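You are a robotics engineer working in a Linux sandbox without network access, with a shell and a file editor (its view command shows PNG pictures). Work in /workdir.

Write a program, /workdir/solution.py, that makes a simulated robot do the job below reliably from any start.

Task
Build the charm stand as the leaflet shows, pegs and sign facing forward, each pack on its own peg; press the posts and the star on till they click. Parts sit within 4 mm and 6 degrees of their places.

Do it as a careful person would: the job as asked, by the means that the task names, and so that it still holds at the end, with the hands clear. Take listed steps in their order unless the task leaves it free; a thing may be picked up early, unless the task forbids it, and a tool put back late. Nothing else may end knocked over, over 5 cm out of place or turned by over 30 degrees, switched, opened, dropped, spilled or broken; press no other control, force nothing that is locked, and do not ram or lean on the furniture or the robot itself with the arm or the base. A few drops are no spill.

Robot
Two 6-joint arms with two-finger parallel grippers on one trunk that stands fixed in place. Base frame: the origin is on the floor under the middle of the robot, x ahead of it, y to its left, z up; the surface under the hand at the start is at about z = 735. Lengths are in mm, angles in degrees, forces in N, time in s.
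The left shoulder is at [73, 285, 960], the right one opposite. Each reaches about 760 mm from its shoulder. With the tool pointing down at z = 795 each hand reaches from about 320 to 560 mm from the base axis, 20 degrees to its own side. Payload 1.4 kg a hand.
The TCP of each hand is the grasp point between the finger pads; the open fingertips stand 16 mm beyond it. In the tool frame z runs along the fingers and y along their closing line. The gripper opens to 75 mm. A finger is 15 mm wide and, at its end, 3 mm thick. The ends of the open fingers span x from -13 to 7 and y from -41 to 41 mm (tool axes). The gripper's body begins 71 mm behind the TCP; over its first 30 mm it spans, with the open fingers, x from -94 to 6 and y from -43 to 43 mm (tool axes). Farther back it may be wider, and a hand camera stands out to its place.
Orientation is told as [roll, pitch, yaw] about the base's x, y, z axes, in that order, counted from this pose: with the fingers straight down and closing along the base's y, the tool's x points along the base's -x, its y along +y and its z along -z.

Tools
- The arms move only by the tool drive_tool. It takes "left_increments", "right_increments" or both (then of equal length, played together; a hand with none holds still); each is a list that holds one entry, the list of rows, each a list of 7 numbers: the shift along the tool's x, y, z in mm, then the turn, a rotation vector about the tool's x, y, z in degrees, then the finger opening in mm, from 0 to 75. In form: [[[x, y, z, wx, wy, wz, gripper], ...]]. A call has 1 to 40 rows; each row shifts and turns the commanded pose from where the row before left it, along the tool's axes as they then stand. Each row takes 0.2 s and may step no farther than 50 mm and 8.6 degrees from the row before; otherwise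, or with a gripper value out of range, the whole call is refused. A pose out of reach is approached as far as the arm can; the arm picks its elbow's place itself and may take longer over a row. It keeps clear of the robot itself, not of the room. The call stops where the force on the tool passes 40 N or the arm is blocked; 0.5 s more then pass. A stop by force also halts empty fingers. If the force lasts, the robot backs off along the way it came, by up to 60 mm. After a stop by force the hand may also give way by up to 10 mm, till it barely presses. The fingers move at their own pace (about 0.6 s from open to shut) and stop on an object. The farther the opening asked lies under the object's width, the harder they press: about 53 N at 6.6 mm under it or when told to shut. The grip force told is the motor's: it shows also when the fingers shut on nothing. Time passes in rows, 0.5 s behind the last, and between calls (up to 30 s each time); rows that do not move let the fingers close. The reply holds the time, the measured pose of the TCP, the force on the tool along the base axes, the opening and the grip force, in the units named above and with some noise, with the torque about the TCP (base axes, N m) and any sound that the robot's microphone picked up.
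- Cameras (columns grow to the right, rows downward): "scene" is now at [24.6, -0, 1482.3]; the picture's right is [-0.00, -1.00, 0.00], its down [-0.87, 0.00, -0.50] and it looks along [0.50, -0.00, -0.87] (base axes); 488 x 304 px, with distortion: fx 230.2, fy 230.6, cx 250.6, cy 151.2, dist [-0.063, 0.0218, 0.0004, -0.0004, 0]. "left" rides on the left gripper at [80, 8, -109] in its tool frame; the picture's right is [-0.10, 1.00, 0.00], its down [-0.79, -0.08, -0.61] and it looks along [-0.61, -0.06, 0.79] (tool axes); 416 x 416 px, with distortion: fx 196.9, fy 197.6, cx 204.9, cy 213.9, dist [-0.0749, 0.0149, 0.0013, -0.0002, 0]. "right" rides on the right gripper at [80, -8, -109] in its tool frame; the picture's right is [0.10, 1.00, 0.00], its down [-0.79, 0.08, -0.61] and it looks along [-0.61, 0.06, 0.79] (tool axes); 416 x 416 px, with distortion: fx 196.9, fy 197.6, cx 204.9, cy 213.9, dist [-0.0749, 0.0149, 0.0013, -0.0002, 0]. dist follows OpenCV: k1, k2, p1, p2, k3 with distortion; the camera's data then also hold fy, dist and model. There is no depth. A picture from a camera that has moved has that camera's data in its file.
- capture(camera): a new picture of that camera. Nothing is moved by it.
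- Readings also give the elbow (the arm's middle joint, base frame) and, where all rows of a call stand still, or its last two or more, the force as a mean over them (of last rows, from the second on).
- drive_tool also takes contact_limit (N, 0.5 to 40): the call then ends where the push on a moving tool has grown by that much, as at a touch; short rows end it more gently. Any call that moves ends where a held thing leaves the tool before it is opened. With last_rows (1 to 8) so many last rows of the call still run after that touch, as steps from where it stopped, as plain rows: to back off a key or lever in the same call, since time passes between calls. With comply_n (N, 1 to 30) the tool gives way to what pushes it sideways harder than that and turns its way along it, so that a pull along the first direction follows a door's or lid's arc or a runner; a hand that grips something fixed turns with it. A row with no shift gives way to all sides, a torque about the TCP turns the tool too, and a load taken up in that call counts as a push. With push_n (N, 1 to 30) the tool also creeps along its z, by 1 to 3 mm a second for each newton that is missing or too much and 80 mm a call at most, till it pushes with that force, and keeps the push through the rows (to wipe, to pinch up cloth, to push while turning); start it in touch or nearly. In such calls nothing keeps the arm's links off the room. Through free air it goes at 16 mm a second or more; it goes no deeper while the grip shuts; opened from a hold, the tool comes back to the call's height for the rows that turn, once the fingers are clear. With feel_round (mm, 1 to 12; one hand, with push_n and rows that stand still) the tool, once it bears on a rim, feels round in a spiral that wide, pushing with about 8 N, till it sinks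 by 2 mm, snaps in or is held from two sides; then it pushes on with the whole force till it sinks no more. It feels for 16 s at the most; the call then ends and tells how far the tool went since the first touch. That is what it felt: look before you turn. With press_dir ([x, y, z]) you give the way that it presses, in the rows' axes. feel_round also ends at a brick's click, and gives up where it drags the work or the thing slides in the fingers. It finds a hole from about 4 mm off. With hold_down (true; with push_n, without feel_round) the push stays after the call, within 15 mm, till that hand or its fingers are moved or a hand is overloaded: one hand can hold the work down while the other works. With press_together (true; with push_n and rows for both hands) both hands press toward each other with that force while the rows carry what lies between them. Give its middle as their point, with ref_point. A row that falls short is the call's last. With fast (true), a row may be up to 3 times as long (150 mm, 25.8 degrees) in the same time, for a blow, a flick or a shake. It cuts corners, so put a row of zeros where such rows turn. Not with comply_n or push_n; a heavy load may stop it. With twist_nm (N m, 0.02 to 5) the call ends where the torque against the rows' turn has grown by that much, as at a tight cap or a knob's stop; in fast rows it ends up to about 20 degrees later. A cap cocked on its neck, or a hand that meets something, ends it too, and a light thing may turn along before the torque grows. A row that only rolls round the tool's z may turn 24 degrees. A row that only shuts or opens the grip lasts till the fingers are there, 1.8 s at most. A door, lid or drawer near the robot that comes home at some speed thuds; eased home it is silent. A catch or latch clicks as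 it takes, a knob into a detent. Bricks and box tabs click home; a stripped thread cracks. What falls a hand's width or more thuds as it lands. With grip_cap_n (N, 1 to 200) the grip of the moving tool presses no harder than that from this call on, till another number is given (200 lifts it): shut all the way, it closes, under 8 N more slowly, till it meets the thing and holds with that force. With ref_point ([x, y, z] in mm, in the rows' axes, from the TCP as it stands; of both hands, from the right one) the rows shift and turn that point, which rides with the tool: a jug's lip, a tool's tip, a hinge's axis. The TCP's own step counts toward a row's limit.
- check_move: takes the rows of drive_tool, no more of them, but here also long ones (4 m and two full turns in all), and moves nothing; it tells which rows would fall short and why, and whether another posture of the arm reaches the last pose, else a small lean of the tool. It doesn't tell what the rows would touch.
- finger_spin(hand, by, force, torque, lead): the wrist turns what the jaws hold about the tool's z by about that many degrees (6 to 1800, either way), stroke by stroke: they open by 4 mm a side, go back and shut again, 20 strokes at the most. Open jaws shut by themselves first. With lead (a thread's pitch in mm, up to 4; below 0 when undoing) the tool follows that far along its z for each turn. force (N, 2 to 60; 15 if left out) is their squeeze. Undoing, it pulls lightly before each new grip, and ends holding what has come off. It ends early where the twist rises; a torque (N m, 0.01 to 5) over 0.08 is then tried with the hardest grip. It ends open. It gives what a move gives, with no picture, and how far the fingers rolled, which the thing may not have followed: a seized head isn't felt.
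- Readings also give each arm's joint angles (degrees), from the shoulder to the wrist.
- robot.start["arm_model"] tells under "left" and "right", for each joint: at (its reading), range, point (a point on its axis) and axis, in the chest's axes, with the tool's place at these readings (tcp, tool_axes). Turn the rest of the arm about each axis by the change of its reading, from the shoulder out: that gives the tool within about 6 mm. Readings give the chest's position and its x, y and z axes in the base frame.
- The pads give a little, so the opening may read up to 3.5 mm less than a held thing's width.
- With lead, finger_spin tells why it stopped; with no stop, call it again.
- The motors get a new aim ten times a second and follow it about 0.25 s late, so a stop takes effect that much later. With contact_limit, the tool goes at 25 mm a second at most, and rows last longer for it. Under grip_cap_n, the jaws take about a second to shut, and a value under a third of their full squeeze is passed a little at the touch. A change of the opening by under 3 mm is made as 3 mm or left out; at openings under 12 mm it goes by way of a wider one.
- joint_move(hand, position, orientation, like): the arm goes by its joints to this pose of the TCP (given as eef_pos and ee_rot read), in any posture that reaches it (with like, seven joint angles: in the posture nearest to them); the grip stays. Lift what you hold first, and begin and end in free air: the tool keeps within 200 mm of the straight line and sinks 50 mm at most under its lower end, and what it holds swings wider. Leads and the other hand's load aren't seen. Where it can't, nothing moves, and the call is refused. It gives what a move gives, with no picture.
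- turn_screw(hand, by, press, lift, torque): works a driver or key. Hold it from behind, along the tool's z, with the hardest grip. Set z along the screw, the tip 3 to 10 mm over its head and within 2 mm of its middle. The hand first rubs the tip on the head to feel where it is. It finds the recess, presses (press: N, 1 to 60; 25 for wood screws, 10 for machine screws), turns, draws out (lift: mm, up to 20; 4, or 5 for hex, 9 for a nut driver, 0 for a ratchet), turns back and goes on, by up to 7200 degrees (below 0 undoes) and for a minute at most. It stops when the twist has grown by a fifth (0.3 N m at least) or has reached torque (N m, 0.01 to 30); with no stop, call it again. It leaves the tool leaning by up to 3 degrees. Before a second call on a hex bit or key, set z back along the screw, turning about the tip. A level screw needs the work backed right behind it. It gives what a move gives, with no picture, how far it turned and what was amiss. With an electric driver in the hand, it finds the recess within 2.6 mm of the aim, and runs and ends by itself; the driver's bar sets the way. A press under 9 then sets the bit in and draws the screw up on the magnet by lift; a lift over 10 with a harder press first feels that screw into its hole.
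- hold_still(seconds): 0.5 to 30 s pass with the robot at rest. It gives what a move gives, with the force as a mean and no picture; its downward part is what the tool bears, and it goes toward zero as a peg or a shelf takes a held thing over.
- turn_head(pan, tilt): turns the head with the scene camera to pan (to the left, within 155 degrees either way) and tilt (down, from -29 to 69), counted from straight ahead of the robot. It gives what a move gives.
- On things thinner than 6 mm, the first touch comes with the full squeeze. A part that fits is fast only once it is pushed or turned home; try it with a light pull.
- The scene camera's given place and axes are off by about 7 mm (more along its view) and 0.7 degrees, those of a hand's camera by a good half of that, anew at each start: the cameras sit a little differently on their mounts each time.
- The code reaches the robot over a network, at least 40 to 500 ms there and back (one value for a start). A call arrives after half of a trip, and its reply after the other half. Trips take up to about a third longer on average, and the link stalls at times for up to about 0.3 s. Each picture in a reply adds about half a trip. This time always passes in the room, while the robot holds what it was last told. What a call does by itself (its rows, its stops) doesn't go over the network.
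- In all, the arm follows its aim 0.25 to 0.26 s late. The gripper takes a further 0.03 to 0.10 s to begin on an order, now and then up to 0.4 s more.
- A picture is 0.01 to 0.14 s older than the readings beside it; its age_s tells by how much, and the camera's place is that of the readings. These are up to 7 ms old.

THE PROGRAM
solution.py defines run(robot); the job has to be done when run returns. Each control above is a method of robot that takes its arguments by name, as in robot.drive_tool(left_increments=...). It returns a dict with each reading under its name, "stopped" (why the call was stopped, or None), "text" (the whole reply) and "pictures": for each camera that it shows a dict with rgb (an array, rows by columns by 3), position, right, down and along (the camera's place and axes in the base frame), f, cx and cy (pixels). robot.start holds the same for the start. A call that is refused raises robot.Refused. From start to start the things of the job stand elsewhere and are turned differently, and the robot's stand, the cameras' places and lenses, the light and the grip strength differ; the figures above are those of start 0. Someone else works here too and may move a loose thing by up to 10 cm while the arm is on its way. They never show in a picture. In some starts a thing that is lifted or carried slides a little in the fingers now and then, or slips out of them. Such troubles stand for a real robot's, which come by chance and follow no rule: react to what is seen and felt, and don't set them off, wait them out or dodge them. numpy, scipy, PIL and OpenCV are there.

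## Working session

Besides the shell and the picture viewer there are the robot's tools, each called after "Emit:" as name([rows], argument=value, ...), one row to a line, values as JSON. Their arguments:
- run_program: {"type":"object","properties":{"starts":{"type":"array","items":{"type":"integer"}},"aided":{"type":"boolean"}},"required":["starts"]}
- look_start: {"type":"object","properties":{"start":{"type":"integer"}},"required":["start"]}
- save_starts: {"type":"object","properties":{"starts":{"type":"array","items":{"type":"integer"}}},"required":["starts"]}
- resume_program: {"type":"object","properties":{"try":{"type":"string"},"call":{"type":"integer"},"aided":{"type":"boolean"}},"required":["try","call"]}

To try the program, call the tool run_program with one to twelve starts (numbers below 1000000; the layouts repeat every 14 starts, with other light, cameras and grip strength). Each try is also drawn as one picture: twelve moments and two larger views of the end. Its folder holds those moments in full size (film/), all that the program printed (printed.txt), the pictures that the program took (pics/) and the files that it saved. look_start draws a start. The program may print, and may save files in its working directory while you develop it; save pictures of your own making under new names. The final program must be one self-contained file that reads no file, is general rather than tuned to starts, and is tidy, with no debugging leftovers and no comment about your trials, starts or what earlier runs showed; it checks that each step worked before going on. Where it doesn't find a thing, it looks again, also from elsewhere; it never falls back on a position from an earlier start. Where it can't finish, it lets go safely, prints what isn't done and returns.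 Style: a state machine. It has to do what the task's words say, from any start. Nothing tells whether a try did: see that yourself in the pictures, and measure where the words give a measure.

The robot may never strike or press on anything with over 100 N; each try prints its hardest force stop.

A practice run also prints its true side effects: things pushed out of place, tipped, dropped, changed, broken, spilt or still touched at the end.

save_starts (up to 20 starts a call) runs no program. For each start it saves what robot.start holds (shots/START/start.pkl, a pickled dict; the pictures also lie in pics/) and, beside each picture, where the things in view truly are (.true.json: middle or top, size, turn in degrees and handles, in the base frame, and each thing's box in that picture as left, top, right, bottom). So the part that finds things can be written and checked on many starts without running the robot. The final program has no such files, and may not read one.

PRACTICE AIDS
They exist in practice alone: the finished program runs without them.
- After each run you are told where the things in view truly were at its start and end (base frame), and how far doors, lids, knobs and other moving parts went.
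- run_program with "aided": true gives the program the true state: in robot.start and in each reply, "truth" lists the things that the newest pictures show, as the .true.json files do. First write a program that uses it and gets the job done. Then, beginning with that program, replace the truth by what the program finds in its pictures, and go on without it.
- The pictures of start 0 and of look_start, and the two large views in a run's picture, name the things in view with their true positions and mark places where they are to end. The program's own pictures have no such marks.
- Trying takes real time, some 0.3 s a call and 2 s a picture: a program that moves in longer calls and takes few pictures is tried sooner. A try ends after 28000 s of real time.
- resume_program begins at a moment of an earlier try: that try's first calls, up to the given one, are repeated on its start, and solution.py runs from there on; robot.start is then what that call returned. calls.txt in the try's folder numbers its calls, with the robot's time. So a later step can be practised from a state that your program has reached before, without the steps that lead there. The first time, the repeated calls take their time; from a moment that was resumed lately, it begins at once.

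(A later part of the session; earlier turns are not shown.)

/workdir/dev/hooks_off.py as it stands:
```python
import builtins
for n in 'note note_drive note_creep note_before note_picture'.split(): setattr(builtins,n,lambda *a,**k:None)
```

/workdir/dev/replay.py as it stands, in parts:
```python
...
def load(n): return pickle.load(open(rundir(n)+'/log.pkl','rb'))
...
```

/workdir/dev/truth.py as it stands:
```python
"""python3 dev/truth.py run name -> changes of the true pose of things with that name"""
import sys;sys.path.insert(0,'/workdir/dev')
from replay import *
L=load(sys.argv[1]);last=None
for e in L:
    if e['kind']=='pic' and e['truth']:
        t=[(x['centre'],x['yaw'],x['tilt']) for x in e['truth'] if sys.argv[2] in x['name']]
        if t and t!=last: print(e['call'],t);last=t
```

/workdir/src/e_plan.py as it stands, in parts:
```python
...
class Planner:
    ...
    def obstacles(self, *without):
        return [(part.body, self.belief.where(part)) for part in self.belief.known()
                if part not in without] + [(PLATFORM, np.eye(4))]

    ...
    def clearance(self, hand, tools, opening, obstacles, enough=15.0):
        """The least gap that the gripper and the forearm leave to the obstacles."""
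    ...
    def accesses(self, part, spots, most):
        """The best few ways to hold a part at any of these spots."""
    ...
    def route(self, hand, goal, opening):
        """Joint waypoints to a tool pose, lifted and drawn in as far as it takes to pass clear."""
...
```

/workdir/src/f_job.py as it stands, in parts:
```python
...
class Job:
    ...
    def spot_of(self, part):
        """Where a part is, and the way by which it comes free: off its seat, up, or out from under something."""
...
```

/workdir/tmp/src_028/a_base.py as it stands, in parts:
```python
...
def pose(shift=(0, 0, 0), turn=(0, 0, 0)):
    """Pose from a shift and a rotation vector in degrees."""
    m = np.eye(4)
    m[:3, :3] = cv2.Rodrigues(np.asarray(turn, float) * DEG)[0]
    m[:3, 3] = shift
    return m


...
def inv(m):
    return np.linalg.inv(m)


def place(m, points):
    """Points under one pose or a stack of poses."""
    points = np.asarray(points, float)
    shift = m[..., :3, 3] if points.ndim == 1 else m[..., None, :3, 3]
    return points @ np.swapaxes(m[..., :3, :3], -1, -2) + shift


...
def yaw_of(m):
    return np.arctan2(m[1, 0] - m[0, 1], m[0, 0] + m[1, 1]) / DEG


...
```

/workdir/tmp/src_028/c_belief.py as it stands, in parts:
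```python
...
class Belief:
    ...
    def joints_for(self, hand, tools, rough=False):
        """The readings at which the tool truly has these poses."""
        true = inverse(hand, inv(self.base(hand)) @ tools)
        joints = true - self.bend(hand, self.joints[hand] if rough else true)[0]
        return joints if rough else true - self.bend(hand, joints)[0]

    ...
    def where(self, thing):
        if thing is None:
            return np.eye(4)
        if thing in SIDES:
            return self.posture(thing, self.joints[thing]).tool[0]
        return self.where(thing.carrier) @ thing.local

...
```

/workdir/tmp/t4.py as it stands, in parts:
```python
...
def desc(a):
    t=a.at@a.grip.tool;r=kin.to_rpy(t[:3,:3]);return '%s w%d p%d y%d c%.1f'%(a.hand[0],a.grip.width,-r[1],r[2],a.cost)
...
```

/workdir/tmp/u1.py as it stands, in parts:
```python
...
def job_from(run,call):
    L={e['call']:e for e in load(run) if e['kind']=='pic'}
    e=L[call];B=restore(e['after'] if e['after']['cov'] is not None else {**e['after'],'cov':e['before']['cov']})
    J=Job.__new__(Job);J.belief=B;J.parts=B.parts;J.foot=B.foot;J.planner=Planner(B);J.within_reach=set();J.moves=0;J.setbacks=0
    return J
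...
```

```bash
cd /workdir; cat dev/show.sh; cat tmp/u1.py; cat tmp/w7.py; ls runs/030_start57 | head; cat dev/notes_hook.py
```

```text
#!/bin/bash
# dev/show.sh RUN START from to [pattern]
awk -v a=${3:-0} -v b=${4:-99999} '$1>=a && $1<=b' runs/$(printf %03d $1)_start$2/out.txt | grep -E "${5:-move|SETBACK|LOST|rethink|reply|REFUSED|FORCED|seek|peck|real|Error}" | grep -v -E "'snap'}|reply ..stops so|STATE rethink" | sed -E 's/ open[0-9]* back\[[^]]*\]//g; s/\[ +/[/g; s/  +/ /g; s/\. / /g; s/\.\]/]/g; s/^([0-9]+) [0-9]+ /\1 /; s/the commanded pose is now the measured one//; s/pitch/p/g; s/yaw/y/g; s/right/R/g; s/left/L/g' | cut -c1-${W:-150}
import sys,time;sys.path.insert(0,'/workdir/tmp');sys.path.insert(0,'/workdir/dev')
from replay import *
def job_from(run,call):
    L={e['call']:e for e in load(run) if e['kind']=='pic'}
    e=L[call];B=restore(e['after'] if e['after']['cov'] is not None else {**e['after'],'cov':e['before']['cov']})
    J=Job.__new__(Job);J.belief=B;J.parts=B.parts;J.foot=B.foot;J.planner=Planner(B);J.within_reach=set();J.moves=0;J.setbacks=0
    return J
if __name__=='__main__':
    J=job_from('22:17',488);B=J.belief
    p=[p for p in B.parts if p.colour=='pink'][0];p.fallen=True
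    print(B.where(p))
    t=time.time();spot=J.spot_of(p);print(spot.way)
    for a in J.planner.accesses(p,[spot],8): print(a.hand,a.grip.width,a.cost,(a.at@a.grip.tool)[:3,2],(a.at@a.grip.tool)[:3,3])
    print(J.relay(p,J.step()),time.time()-t)
import sys;sys.path[:0]=['/workdir/dev','/workdir/tmp']
from u1 import *
import t4
from f_job import *
np.set_printoptions(precision=1,suppress=True)
J=job_from('30:57',352);B=J.belief;J.move=None;P=J.planner
for p in B.known():
    if p.loose: print(p,B.where(p)[:3,3],round(yaw_of(B.where(p))))
print(B.where(B.foot)[:3,3],B['right','offset'],B['right','base'])
seat=STEPS[J.step()][0]
for p in B.known():
    if p.loose and p.kind=='post':
        t=time.time()
        print('takes',[t4.desc(a) for a in P.accesses(p,[J.spot_of(p)],4)])
        sp=J.spot_for(seat,p)
        print('leaves',[t4.desc(a) for a in P.accesses(p,[sp._replace(at=a) for a in alike(p,sp.at)],4)],J.blocked(seat,p))
        print(P.direct(p,J.spot_of(p),sp),time.time()-t)
        print(J.relay(p,J.step()),time.time()-t)
calls.txt
film
film.png
log.pkl
out.txt
pics
printed.txt
solution.py


# ---- dev hooks
import sys as _sys, time as _time, pickle as _pickle, traceback as _tb
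_N = {'calls': 0, 'log': [], 'out': None, 't0': 0, 'time': 0, 'truth': None}
np.set_printoptions(precision=1, suppress=True, linewidth=200)


class _Robot:
    def __init__(s, r):
        s._r = r; s.start = r.start; s.Refused = r.Refused

    def __getattr__(s, k):
        f = getattr(s._r, k)
        def g(**kw):
            if _N['calls'] > 1250 or _time.process_time() - _N['c0'] > 900: raise RuntimeError('too long')
            t = _N['time']; o = f(**kw); _N['calls'] += 1; _N['asked'] = (k, kw)
            if k == 'joint_move' and o['time'] - t > 2.5 + _time.process_time() - _N.get('cpu', 0): note('SLOWJUMP', o['time'] - t, o['text'][:200])
            _N['cpu'] = _time.process_time(); _N['time'] = o.get('time', _N['time']); _N['truth'] = o.get('truth'); _N['last'] = o
            return o
        return g


def _fmt(a):
    if type(a).__name__ == 'Access':
        t = a.at @ a.grip.tool
        r = Rotation.from_matrix(t[:3, :3] @ FINGERS_DOWN[:3, :3].T).as_euler('xyz', degrees=True)
        return '<%s w%g at%s pitch%d yaw%d open%d back%s c%.1f>' % (a.hand, a.grip.width, t[:3, 3].round(), -r[1], r[2], a.opening, a.back.round(), a.cost)
    if isinstance(a, np.ndarray) and a.shape == (4, 4):
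        return '%s/%.0f' % (a[:3, 3], yaw_of(a))
    if isinstance(a, (float, np.floating)):
        return '%.2f' % a
    if type(a) is tuple:
        return '(' + ' '.join(map(_fmt, a)) + ')'
    if type(a).__name__ == 'Seat':
        return '%s%d@%d' % (a.kind, a.tier, a.y)
    return str(a)


def note(*a):
    if _N['out']:
        print('%d %.0f' % (_N['calls'], _N['time']), *map(_fmt, a), file=_N['out'], flush=True)


def start_notes(robot):
    _N.update(calls=0, log=[], out=open('out.txt', 'w'), t0=_time.time(), c0=_time.process_time())
    return _Robot(robot)


def end_notes():
    note('real', _time.time() - _N['t0'], 'cpu', _time.process_time() - _N['c0'])
    if _sys.exc_info()[0]: note(_tb.format_exc())
    _pickle.dump(_N['log'], open('log.pkl', 'wb'))


def note_drive(arm, reply):
    if not _N['out']: return
    extra = {k: v for k, v in reply.items() if not k.startswith(('left', 'right', 'chest', 'head')) and k not in ('text', 'time', 'truth', 'pictures', 'arm_model') and not k.startswith(('stopped ', 'stops so')) and v}
    if extra: note('   reply', extra)
    _N['log'].append(dict(kind='drive', call=_N['calls'], hand=arm.hand, command=getattr(arm, 'command', None), joints=arm.joints, asked=_N.get('asked'), reply={k: v for k, v in reply.items() if k not in ('truth', 'pictures')}))


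def _snap(job):
    b = job.belief
    return dict(state=b.state.copy(), cov=b.covariance.copy(), joints=dict(b.joints), opening=dict(b.opening), mats=dict(b.mats),
                parts=[(p.kind, p.colour, b.parts.index(p.carrier) if isinstance(p.carrier, Part) else p.carrier, p.local, p.misses, p.seat and tuple(p.seat)) for p in b.parts])


def note_before(job, picture, jumps):
    _N['before'] = _snap(job); _N['jumps'] = {job.parts.index(p): j for p, j in jumps.items()}


def note_picture(job, picture):
    b = job.belief; after = _snap(job); after['cov'] = None
    data = dict(_N['last']['pictures'][picture.camera]); data['rgb'] = cv2.imencode('.png', data['rgb'])[1]
    _N['log'].append(dict(kind='pic', call=_N['calls'], camera=picture.camera, data=data, before=_N['before'], jumps=_N['jumps'], after=after, truth=_N['truth'],
                          fits=[p.fit and (p.fit.edges, p.fit.colour, p.fit.share) for p in b.parts]))
    note('  pic', picture.camera, ' '.join('%s%s:%d/%d/%d' % ('*' * (job.parts.index(p) in _N['jumps']), str(p)[:4].strip(), p.fit.edges * 100, p.fit.colour * 100, p.fit.share * 100) + '!' * (not convincing(p.fit))
                                          for p in b.known() if p.fit and (job.parts.index(p) in _N['jumps'] or p.kind == 'foot' or not convincing(p.fit) and p.fit.share > .3)))
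```

```bash
cd /workdir; cat > tmp/x1.py <<'E'
import sys;sys.path[:0]=['/workdir/dev','/workdir/tmp']
from replay import *
np.set_printoptions(precision=0,suppress=True,linewidth=200)
last=None
for e in load('30:57'):
    if e['kind']!='pic':continue
    ps=[(i,p) for i,p in enumerate(e['after']['parts']) if p[0]=='post']
    s=' '.join('%d:%s'%(i,None if p[3] is None else (p[2],p[3][:2,3].round(-1))) for i,p in ps)
    if s!=last: print(e['call'],e['camera'],s,[None if e['fits'][i] is None else np.round(np.array(e['fits'][i])*100) for i,p in ps])
    last=s
E
python3 tmp/x1.py 2>&1 | sed 's/array//g' | cut -c1-260 | head -30; dev/show.sh 30 57 0 40 "seek post|jump post|LOST" | head -20
```

```text
6 scene 11:None 12:None 13:None 14:None [None, None, None, None]
6 scene 11:(None, ([ 520., -240.])) 12:(None, ([ 580., -270.])) 13:(None, ([ 610., -420.])) 14:(None, ([ 570., -270.])) [([ 81.,  99., 100.]), ([83., 97., 87.]), ([ 76.,  97., 100.]), ([ 81., 100.,  79.])]
8 left 11:(None, ([ 520., -250.])) 12:(None, ([ 580., -280.])) 13:(None, ([ 610., -430.])) 14:(None, ([ 570., -270.])) [([ 87., 100.,  32.]), None, ([ 81., 100.,  31.]), None]
12 left 11:(None, ([ 520., -250.])) 12:(None, ([ 580., -280.])) 13:(None, ([ 610., -430.])) 14:(None, ([ 580., -280.])) [([ 83.,  98., 100.]), ([58., 50., 49.]), ([89., 47., 18.]), ([61., 50., 63.])]
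14 left 11:(None, ([ 510., -250.])) 12:(None, ([ 580., -280.])) 13:(None, ([ 610., -430.])) 14:(None, ([ 580., -280.])) [None, None, None, None]
19 right 11:(None, ([ 510., -250.])) 12:(None, ([ 580., -280.])) 13:(None, ([ 600., -430.])) 14:(None, ([ 580., -280.])) [([86., 99., 63.]), ([76., 50., 87.]), ([ 48., 100.,  22.]), ([77., 50., 86.])]
21 right 11:(None, ([ 510., -250.])) 12:(None, ([ 580., -280.])) 13:(None, ([ 610., -430.])) 14:(None, ([ 580., -280.])) [([ 90., 100., 100.]), ([90., 50., 46.]), ([ 71., 100.,  88.]), ([90., 50., 40.])]
56 right 11:('right', ([10., -0.])) 12:(None, ([ 580., -280.])) 13:(None, ([ 610., -430.])) 14:(None, ([ 580., -280.])) [([ 83., 100.,  75.]), ([93., 50., 60.]), ([77., 88., 63.]), ([91., 50., 60.])]
67 right 11:(None, ([ 330., -410.])) 12:(None, ([ 580., -280.])) 13:(None, ([ 610., -430.])) 14:(None, ([ 580., -280.])) [([ 88., 100., 100.]), None, ([ 82., 100.,  63.]), None]
126 right 11:(None, ([ 330., -410.])) 12:(None, ([ 580., -280.])) 13:('right', ([10., -0.])) 14:(None, ([ 580., -280.])) [([ 94., 100., 100.]), ([ 79.,  50., 100.]), ([ 85., 100.,  75.]), ([ 79.,  50., 100.])]
136 right 11:(None, ([ 330., -410.])) 12:(None, ([ 580., -280.])) 13:(None, ([ 280., -490.])) 14:(None, ([ 580., -280.])) [([ 93., 100.,  94.]), None, ([ 85., 100., 100.]), None]
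149 right 11:('right', ([10., -0.])) 12:(None, ([ 580., -280.])) 13:(None, ([ 280., -490.])) 14:(None, ([ 580., -280.])) [([ 87., 100.,  77.]), None, None, None]
168 right 11:(0, ([ 20., 110.])) 12:(None, ([ 580., -280.])) 13:(None, ([ 280., -490.])) 14:(None, ([ 580., -280.])) [([ 84., 100., 100.]), None, None, None]
179 right 11:(0, ([ 20., 110.])) 12:(None, ([ 580., -280.])) 13:('right', ([10., -0.])) 14:(None, ([ 580., -280.])) [None, ([87., 50., 50.]), ([ 81., 100.,  75.]), ([86., 50., 82.])]
204 right 11:(0, ([ 20., 110.])) 12:(None, ([ 580., -280.])) 13:(0, ([  20., -110.])) 14:(None, ([ 580., -280.])) [([ 80.,  99., 100.]), ([81., 50., 53.]), ([ 82., 100., 100.]), ([81., 50., 53.])]
6 seek post (0.81 0.99 1.00) [517.7 -243.5 735 ]/-13
6 seek post (0.83 0.97 0.87) [577.7 -272.7 735 ]/-31
6 seek post (0.76 0.97 1.00) [610.3 -421.1 735 ]/-49
6 seek post (0.81 1.00 0.79) [565.6 -266.2 735 ]/-15
12 jump post [15.3 -0.7 0.2] [-0 -0 0.6] 0.33 0.61
21 jump post [3.5 3.2 -0.4] [0 0 26.2] 0.58 0.71
34 jump post [1.7 -1.3 0.3] [0 -0 6.9] 0.54 0.59
```

```bash
cd /workdir; python3 dev/replay.py 30:57 "[6]" 6 1 "(330,40,470,130)" 2>&1 | tail -2; python3 dev/truth.py 30:57 post | head -12 | cut -c1-200
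```

```text
6 [([579.0, -284.0, 782.0], -107.0, 0), ([514.0, -253.0, 782.0], -82.0, 0), ([611.0, -435.0, 782.0], -105.0, 0), ([598.0, -385.0, 782.0], -72.0, 0)]
56 [([579.0, -284.0, 782.0], -107.0, 0), ([332.0, -409.0, 911.0], 48.0, 2), ([611.0, -435.0, 782.0], -105.0, 0), ([598.0, -385.0, 782.0], -72.0, 0)]
58 [([579.0, -284.0, 782.0], -107.0, 0), ([330.0, -409.0, 813.0], 49.0, 1), ([611.0, -435.0, 782.0], -105.0, 0), ([598.0, -385.0, 782.0], -72.0, 0)]
67 [([579.0, -284.0, 782.0], -107.0, 0), ([331.0, -411.0, 782.0], 49.0, 0), ([611.0, -435.0, 782.0], -105.0, 0), ([598.0, -385.0, 782.0], -72.0, 0)]
126 [([579.0, -284.0, 782.0], -107.0, 0), ([331.0, -411.0, 782.0], 49.0, 0), ([295.0, -501.0, 913.0], -91.0, 1), ([598.0, -385.0, 782.0], -72.0, 0)]
128 [([579.0, -284.0, 782.0], -107.0, 0), ([331.0, -411.0, 782.0], 49.0, 0), ([287.0, -498.0, 812.0], -91.0, 1), ([598.0, -385.0, 782.0], -72.0, 0)]
136 [([579.0, -284.0, 782.0], -107.0, 0), ([331.0, -411.0, 782.0], 49.0, 0), ([287.0, -498.0, 782.0], -90.0, 0), ([598.0, -385.0, 782.0], -72.0, 0)]
149 [([579.0, -284.0, 782.0], -107.0, 0), ([477.0, -69.0, 907.0], 160.0, 2), ([287.0, -498.0, 782.0], -90.0, 0), ([598.0, -385.0, 782.0], -72.0, 0)]
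151 [([579.0, -284.0, 782.0], -107.0, 0), ([454.0, 11.0, 834.0], 179.0, 0), ([287.0, -498.0, 782.0], -90.0, 0), ([598.0, -385.0, 782.0], -72.0, 0)]
154 [([579.0, -284.0, 782.0], -107.0, 0), ([455.0, 12.0, 816.0], 180.0, 0), ([287.0, -498.0, 782.0], -90.0, 0), ([598.0, -385.0, 782.0], -72.0, 0)]
168 [([579.0, -284.0, 782.0], -107.0, 0), ([455.0, 12.0, 800.0], 180.0, 0), ([287.0, -498.0, 782.0], -90.0, 0), ([598.0, -385.0, 782.0], -72.0, 0)]
169 [([455.0, 12.0, 800.0], 180.0, 0), ([287.0, -498.0, 782.0], -90.0, 0)]
```

View /workdir/tmp/a.png

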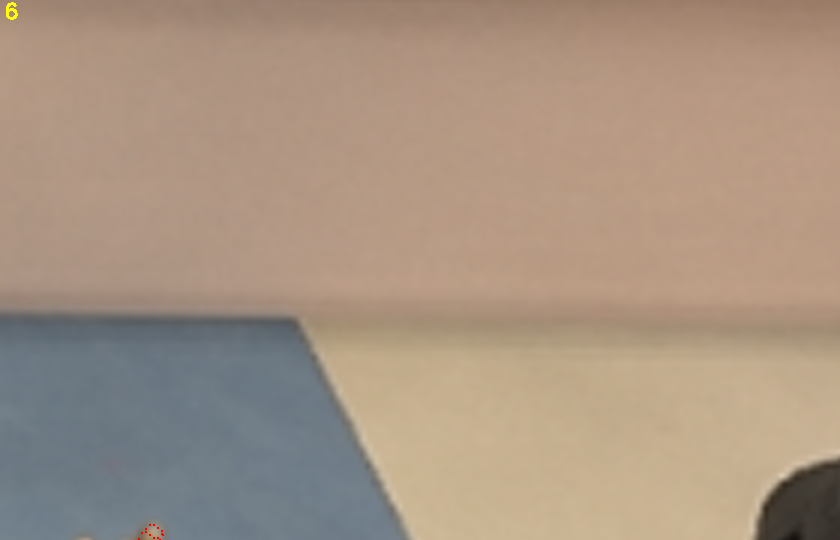

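```bash
cd /workdir; python3 dev/replay.py 30:57 "[6]" 8 1 "(290,115,400,190)" 2>&1 | tail -2; cat src/b_vision.py | sed -n 150,292p
```

```text
    outline = facing * other_facing < 0
    shown = np.where(rounded[:, 0] > 0, outline, np.maximum(facing, other_facing) > 0)
    length = np.linalg.norm(picture.project(place(seen, a)) - picture.project(place(seen, b)), axis=1)
    counts = np.clip(np.round(length / step), 1, 80).astype(int) * shown
    edge = np.repeat(np.arange(len(counts)), counts)
    fraction = (np.arange(len(edge)) - np.repeat(np.cumsum(counts) - counts, counts) + 0.5) / counts[edge]
    points = a[edge] + (b - a)[edge] * fraction[:, None]
    own = ~hidden(place(seen, points), screens(body, seen, -0.15))
    points, edge = points[own], edge[own]
    weight = np.where(outline[edge], 1.0, 0.4) * np.minimum(length / np.maximum(counts, 1) / step, 1)[edge]
    spots = body.spots.reshape(-1, 3)
    every = place(seen, np.r_[points, spots])
    clear = picture.shows(every)
    clear[clear] = ~hidden(every[clear], others)
    clear, clear_spots = clear[:len(points)], clear[len(points):]
    return Marks(points[clear], unit(b - a)[edge[clear]], edge[clear], weight[clear], spots[clear_spots],
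                 weight[clear].sum() / max(weight.sum(), 1e-6))


def pixel_motion(picture, seen, points):
    """Pixels of points on a body, and how they change with a twist of that body."""
    pixels = picture.project(place(seen, points))
    shift = np.stack([picture.project(place(seen, points + 0.01 * axis)) - pixels for axis in np.eye(3)], -1) / 0.01
    return pixels, np.concatenate([shift, np.cross(points[:, None], shift)], -1)


def edge_normals(picture, seen, marks):
    along = picture.project(place(seen, marks.points + 0.1 * marks.along)) - picture.project(place(seen, marks.points))
    return unit(along)[:, ::-1] * (1, -1)


def agreement(picture, colour, marks, normals, pixels, blur):
    """Edge and colour scores for sets of pixels, which hold the edge points first and then the spots."""
    count = len(marks.points)
    direction = np.round(np.arctan2(normals[:, 1], normals[:, 0]) / np.pi * DIRECTIONS).astype(int) % DIRECTIONS
    edges = picture.lookup(picture.edge_maps(blur), pixels[..., :count, :], direction) @ marks.weight / marks.weight.sum()
    if not len(marks.spots):
        return edges, np.full_like(edges, 0.5)
    return edges, picture.lookup(picture.colour_map(colour, blur), pixels[..., count:, :]).mean(-1)


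def search_pose(picture, colour, marks, seen, covariance, random):
    """The best twist of the body within its uncertainty, by shrinking clouds of samples."""
    pixels, motion = pixel_motion(picture, seen, np.r_[marks.points, marks.spots])
    root = np.linalg.cholesky(covariance)
    motion = motion @ root
    doubt = np.linalg.norm(motion, axis=(1, 2)).mean()
    if doubt < 0.8:
        return np.zeros(6)
    normals = edge_normals(picture, seen, marks)
    cloud = random.normal(size=(int(np.clip(300 * doubt, 400, 4000)), 6))
    for blur in [b for b in (4.0, 4.0, 2.5, 2.5, 1.5, 1.5, 0.7, 0.7) if b < max(doubt / 1.5, 1.6)]:
        edges, hue = agreement(picture, colour, marks, normals, pixels + np.tensordot(cloud, motion, (1, 2)), blur)
        best = cloud[np.argsort(0.003 * (cloud ** 2).sum(1) - edges - 0.4 * hue)[:30]]
        cloud = np.r_[best, np.repeat(best, 16, 0) + random.normal(size=(480, 6)) * min(0.8 * blur / doubt, 0.5)]
    return root @ best[0]


def fit_body(picture, body, colour, seen, covariance, others, random):
    """Fits a body to a picture from its expected pose in the camera's frame; None if too little shows."""
    size = picture.focal[0] * body.radius / np.linalg.norm(place(seen, body.centre))
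    marks = visible_marks(picture, body, seen, others, np.clip(size / 12, 2, 8))
    if marks.weight.sum() < 6:
        return None
    twist = search_pose(picture, colour, marks, seen, covariance, random)
    prior = block_diag(np.linalg.inv(covariance), 1)
    # The seventh unknown is the body's size: blur makes it seem a little larger or smaller, as if nearer or farther.
    swell = (place(seen, body.centre) @ seen[:3, :3]) * 0.35 / body.radius
    for reach in (3, 2, 1.5, 1.5):
        fitted = twisted(seen, twist)
        marks = visible_marks(picture, body, fitted, others, 2)
        if marks.weight.sum() < 6:
            return None
        pixels, motion = pixel_motion(picture, fitted, marks.points)
        normals = edge_normals(picture, fitted, marks)
        offsets, contrast = picture.nearest_edges(pixels, normals, reach)
        slope = np.einsum('ni,nij->nj', normals, motion)
        slope = np.c_[slope, slope[:, :3] @ swell]
        shared_error = 0.15 ** 2 + 0.2 ** 2 * (slope[:, :3] ** 2).sum(1)
        change = np.zeros(7)
        for _ in range(4):
            misfit = (offsets - slope @ change) / (reach / 4)
            weight = marks.weight ** 0.5 * contrast ** 2 / (contrast ** 2 + 36) / (1 + misfit ** 2) ** 2 / 0.4 ** 2
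            if reach < 2:
                weight /= 1 + shared_error * np.bincount(marks.edge, weight)[marks.edge]
            information = prior + slope.T @ (slope * weight[:, None])
            change = np.linalg.solve(information, slope.T @ (weight * offsets) - prior[:, :6] @ twist)
        twist = twist_between(seen, twisted(fitted, change[:6]))
    fitted = twisted(seen, twist)
    pixels = picture.project(place(fitted, np.r_[marks.points, marks.spots]))
    scores = agreement(picture, colour, marks, normals, pixels, 0.7)
    return Fit(fitted, np.linalg.inv(information)[:6, :6], *scores, marks.share)


def merit(fit):
    return -1.0 if fit is None else fit.edges + 0.4 * fit.colour


def convincing(fit):
    return fit is not None and fit.edges > 0.3 and fit.colour > 0.3 and merit(fit) > 0.6


def rough_places(picture, body, colour, rests, taken, inside, most):
    """Likely poses of a body that rests on the table in one of the given ways, best first.

    Other things, which may hide some of it, show in the mask `taken`.
    """
    camera = picture.pose
    shown = picture.patches(colour, taken)
    rows, columns = np.nonzero(shown | taken & (cv2.blur(np.float32(shown), (41, 41)) > 0.03))
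    if not len(rows):
        return []
    found = []
    for rest, yaws in rests:
        middle = place(rest, body.spots.mean(0))
        cell = np.clip(body.radius / 20, 3, 10)
        seeds = picture.on_plane(camera, np.c_[columns, rows], TABLE + middle[2])
        seeds = np.unique(np.round(seeds[inside(seeds), :2] / cell), axis=0) * cell
        tiles = np.unique(seeds // 150, axis=0, return_inverse=True)[1].ravel()
        for tile, yaw in itertools.product(np.unique(tiles), yaws):
            spots = at_height(seeds[tiles == tile], TABLE)
            centre = spots.mean(0)
            turned = pose(centre, yaw * Z) @ pose(-middle * (1, 1, 0)) @ rest
            seen = inv(camera) @ turned
            size = picture.focal[0] * body.radius / np.linalg.norm(seen[:3, 3])
            marks = visible_marks(picture, body, seen, [], max(size / 6, 2.5))
            if marks.weight.sum() < 4:
                continue
            points = place(seen, np.r_[marks.points, marks.spots, body.filling]) + ((spots - centre) @ camera[:3, :3])[:, None]
            pixels, filling = np.split(picture.project(points), [-len(body.filling)], 1)
            edges, hue = agreement(picture, colour, marks, edge_normals(picture, seen, marks), pixels, 1.5)
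            spill = 1 - picture.lookup((shown | taken)[None], filling, outside=1).mean(-1)
            score = edges + 0.2 * hue + 0.5 * (picture.lookup(shown[None], filling).mean(-1) - spill)
            found += [(score[i], pose(spots[i] - centre) @ turned) for i in np.argsort(-score)[:3]]
    found.sort(key=lambda entry: -entry[0])
    chosen = []
    for _, candidate in found[:15 * most]:
        near = [apart(*(at @ pose(body.centre) for at in (candidate, other))) for other in chosen]
        if not any(d < 6 and a < 20 for d, a in near) and sum(d < 15 for d, _ in near) < most - 6:
            chosen.append(candidate)
            if len(chosen) == most:
                break
    return chosen
```

View /workdir/tmp/a.png

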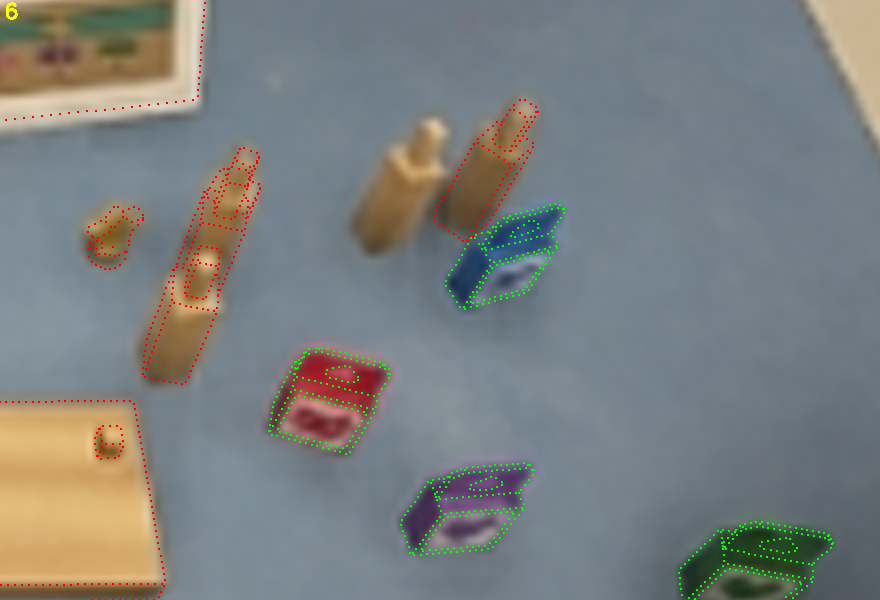

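```bash
cd /workdir; W=220 dev/show.sh 30 67 520 570 "move|SETBACK|pic" | head -14; cat tmp/t4.py
```

```text
529 pic L *sign:88/93/26
530 pic R foot:94/86/32 *sign:97/93/81
539 pic L *sign:89/92/26
540 pic R foot:94/93/32 *sign:97/92/79
543 pic L *sign:90/95/26
544 pic R foot:94/84/31 *sign:96/91/79
550 pic L *foot:95/0/15! *sign:95/91/59
551 pic scene *foot:76/99/72
551 move star None <R w8 at[521 -125 767] p15 y75 c1.0> <R w8 at[552 -228 767] p15 y50 c0.5>
552 SETBACK no clear way for the R arm
553 pic scene *foot:77/98/78
553 move star None <R w8 at[521 -124 767] p7 y75 c1.9> <R w8 at[556 -273 767] p7 y110 c0.8>
553 SETBACK no clear way for the R arm
554 pic scene *foot:77/98/78
"""offline planner test on the true layouts"""
import sys;sys.path[:0]=['/workdir/src','/workdir/dev']
import hooks_off
from f_job import *
import pickle,time,vis0,kin,json
np.set_printoptions(precision=0,suppress=True,linewidth=170)
def layout(s):
    seen={}
    for k in range(s,34,14):
        for c in ['scene','left','right']:
            for t in json.load(open(f'/workdir/shots/{k}/pics/000_{c}.true.json'))['things']: seen[t['name'],tuple(t['centre'])]=t
    out=[]
    for o in vis0.truth_objs([seen[k] for k in sorted(seen)]):
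        if not any(np.linalg.norm(o[1][:3,3]-p[1][:3,3])<5 for p in out): out.append(o)
    return out
def desc(a):
    t=a.at@a.grip.tool;r=kin.to_rpy(t[:3,:3]);return '%s w%d p%d y%d c%.1f'%(a.hand[0],a.grip.width,-r[1],r[2],a.cost)
class R:
    def __init__(s,k): s.start=pickle.load(open(f'/workdir/shots/{k}/start.pkl','rb'))
def mkjob(s):
    J=Job(R(s));B=J.belief
    for h in SIDES: B.read(h,inverse(h,PARKED[h])[0],75)
    for k,M,n in layout(s):
        p=[p for p in J.parts if p.local is None and p.kind==k and (k!='pack' or p.colour in n)]
        if p: B.put(p[0],None,M,np.eye(6))
    return J
def play(J,verbose=True,routes=True,until=None):
    B=J.belief;out=[]
    while J.plan()==J.reach:
        p,seat,take,leave=J.move;h=take.hand
        if not any(take.grip is g for g in GRIPS[p.kind]):
            out.append('DRAG %s %s'%(desc(take),(leave.at-take.at)[:2,3]));at=pose(-3*Z)@leave.at
            import t5
            at2=pose((TABLE-place(at,p.body.rims)[:,2].min())*Z)@at
            if lies_flat(p,at): at2=t5.settle(J,p,at2)[0]
            B.put(p,None,at if at2 is None else at2,np.eye(6))
            if until and until(J): break
            continue
        try:
            if routes:
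                B.read(other_hand(h),inverse(other_hand(h),PARKED[other_hand(h)])[0],75)
                J.planner.route(h,pose(take.back)@take.at@take.grip.tool,take.opening)
                t=pose(J.spot_of(p).way)@take.at@take.grip.tool;B.read(h,B.joints_for(h,t)[0],take.grip.width);B.put(p,h,inv(take.grip.tool),np.eye(6))
                J.planner.route(h,J.tool_for(J.way(p.kind) if seat else LIFT),take.grip.width)
                B.read(h,B.joints_for(h,pose(leave.back)@leave.at@take.grip.tool)[0],leave.opening)
        except Setback as e:
            out.append('NOROUTE %s %s %s %s>%s'%(p,p.carrier,seat and describe(seat),desc(take),desc(leave)))
            if 'dbg' in sys.argv: pickle.dump((B.joints,),open('tmp/nr.pkl','wb'));raise
        if seat:
            B.put(p,J.foot,seat_on_foot(seat),np.eye(6));p.seat=seat
            if verbose or take.cost+leave.cost>6: out.append('%s %s>%s'%(str(p).split()[0],desc(take),desc(leave).split()[-1]))
        else:
            out.append('RELAY %s@%d %s>%s %d c%.1f'%(p,len(J.built),desc(take),leave.at[:2,3],yaw_of(leave.at),leave.cost));B.put(p,None,leave.at,np.eye(6));J.within_reach.add(p)
        if until and until(J): break
    return out
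if __name__=='__main__':
  for s in eval(sys.argv[1]):
    J=mkjob(s);t0=time.time()
    if J.foot.local is None: print(s,'no foot');continue
    out=play(J,'v' in sys.argv)
    print(s,'%.0fs'%(time.time()-t0),'built',len(J.built),'missing',[str(p) for p in J.missing()],' | '.join(out),flush=True)
```

```bash
cd /workdir; cat > tmp/x2.py <<'E'
import sys;sys.path[:0]=['/workdir/dev','/workdir/tmp']
from u1 import *
import t4
from f_job import *
np.set_printoptions(precision=1,suppress=True,linewidth=200)
J=job_from('30:67',553);B=J.belief;J.move=None;P=J.planner
print(B.where(B.foot)[:3,3],yaw_of(B.where(B.foot)),B.joints)
star=[p for p in B.parts if p.kind=='star'][0]
print(B.where(star)[:3,3],yaw_of(B.where(star)),place(inv(B.where(B.foot)),B.where(star)[:3,3]))
for a in P.accesses(star,[J.spot_of(star)],12):
    t=time.time()
    goal=pose(a.back)@a.at@a.grip.tool
    try: r=P.route(a.hand,goal,a.opening);r=len(r)
    except Setback as e: r=e
    obs=P.obstacles()
    print(t4.desc(a),a.back,a.opening,r,round(time.time()-t,1),P.clearance(a.hand,goal[None],a.opening,obs,25),B.joints_for(a.hand,goal)[0])
E
python3 tmp/x2.py 2>&1 | cut -c1-250
```

```text
[ 427.5 -101.6  734.9] -0.05401167220831816 {'left': array([-38.6,   1.8, 104.8,  71.8,  92.4, -40.4]), 'right': array([  7. , -22.6, 130.6,  24.5,  80.3,  -7.6])}
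[ 522.2 -120.9  734.9] -14.209333673505418 [ 94.6 -19.1   0.1]
r w8 p15 y75 c1.0 [ 0.  0. 45.] 28 15 0.9 8.494305316225827 [ 20.2  60.6  50.9  62.9  77.  -54.3]
r w8 p22 y75 c1.8 [ 0.  0. 45.] 28 13 0.8 5.9060234176644215 [ 18.   55.2  61.7  53.6  70.5 -55.2]
r w8 p7 y75 c1.9 [-1.3 -5.1 54.7] 28 9 0.6 11.001547706307633 [ 21.8  67.   36.4  75.2  83.3 -53.4]
r w8 p15 y75 c2.5 [ 0.  0. 45.] 28 15 0.9 9.547685094229955 [ 20.3  60.8  50.3  63.2  77.  -54.1]
r w8 p22 y75 c3.0 [ 0.  0. 45.] 28 13 0.8 6.687160790695216 [ 18.1  55.4  61.4  53.7  70.5 -55.2]
r w8 p7 y75 c3.4 [-1.3 -5.1 54.7] 28 20 0.8 11.01280006070635 [ 22.   67.8  34.6  76.2  83.3 -53.2]
```

```bash
cd /workdir; cat >> tmp/x2.py <<'E'
print(B.opening)
for a in P.accesses(star,[J.spot_of(star)],3):
  for op in (28,40):
    for k in range(3):
        goal=pose(a.back)@a.at@a.grip.tool
        try: r=P.route(a.hand,goal,op);r=len(r)
        except Setback as e: r=e
        print(t4.desc(a),op,r,P.clearance(a.hand,goal[None],op,obs,25))
E
python3 tmp/x2.py 2>&1 | cut -c1-250 | tail -19;  W=220 dev/show.sh 30 67 550 700 "move|SETBACK" | sed -n '3,14p' | cut -c1-120
```

```text
{'left': 39.6, 'right': 75.0}
r w8 p15 y75 c1.0 28 15 8.494305316225827
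r w8 p15 y75 c1.0 28 15 8.494305316225827
r w8 p15 y75 c1.0 28 15 8.494305316225827
r w8 p15 y75 c1.0 40 22 8.494305316225827
r w8 p15 y75 c1.0 40 17 8.494305316225827
r w8 p15 y75 c1.0 40 12 8.494305316225827
r w8 p22 y75 c1.8 28 13 5.9060234176644215
r w8 p22 y75 c1.8 28 13 5.9060234176644215
r w8 p22 y75 c1.8 28 13 5.9060234176644215
r w8 p22 y75 c1.8 40 19 5.9060234176644215
r w8 p22 y75 c1.8 40 19 5.9060234176644215
r w8 p22 y75 c1.8 40 19 5.9060234176644215
r w8 p7 y75 c1.9 28 9 11.001547706307633
r w8 p7 y75 c1.9 28 9 11.001547706307633
r w8 p7 y75 c1.9 28 9 11.001547706307633
r w8 p7 y75 c1.9 40 12 10.22269044747739
r w8 p7 y75 c1.9 40 13 10.22269044747739
r w8 p7 y75 c1.9 40 22 10.22269044747739
553 move star None <R w8 at[521 -124 767] p7 y75 c1.9> <R w8 at[556 -273 767] p7 y110 c0.8>
553 SETBACK no clear way for the R arm
554 move star None <R w8 at[521 -124 767] p7 y75 c1.9> <R w8 at[556 -273 767] p7 y110 c0.8>
554 SETBACK no clear way for the R arm
555 move star None <R w8 at[521 -124 767] p7 y75 c1.9> <R w8 at[556 -273 767] p7 y110 c0.8>
555 SETBACK no clear way for the R arm
556 move star None <R w8 at[521 -124 767] p7 y75 c1.9> <R w8 at[556 -273 767] p7 y110 c0.8>
556 SETBACK no clear way for the R arm
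557 move star None <R w8 at[521 -124 767] p7 y75 c1.9> <R w8 at[556 -273 767] p7 y110 c0.8>
557 SETBACK no clear way for the R arm
558 move star None <R w8 at[521 -124 767] p7 y75 c1.9> <R w8 at[556 -273 767] p7 y110 c0.8>
558 SETBACK no clear way for the R arm
```

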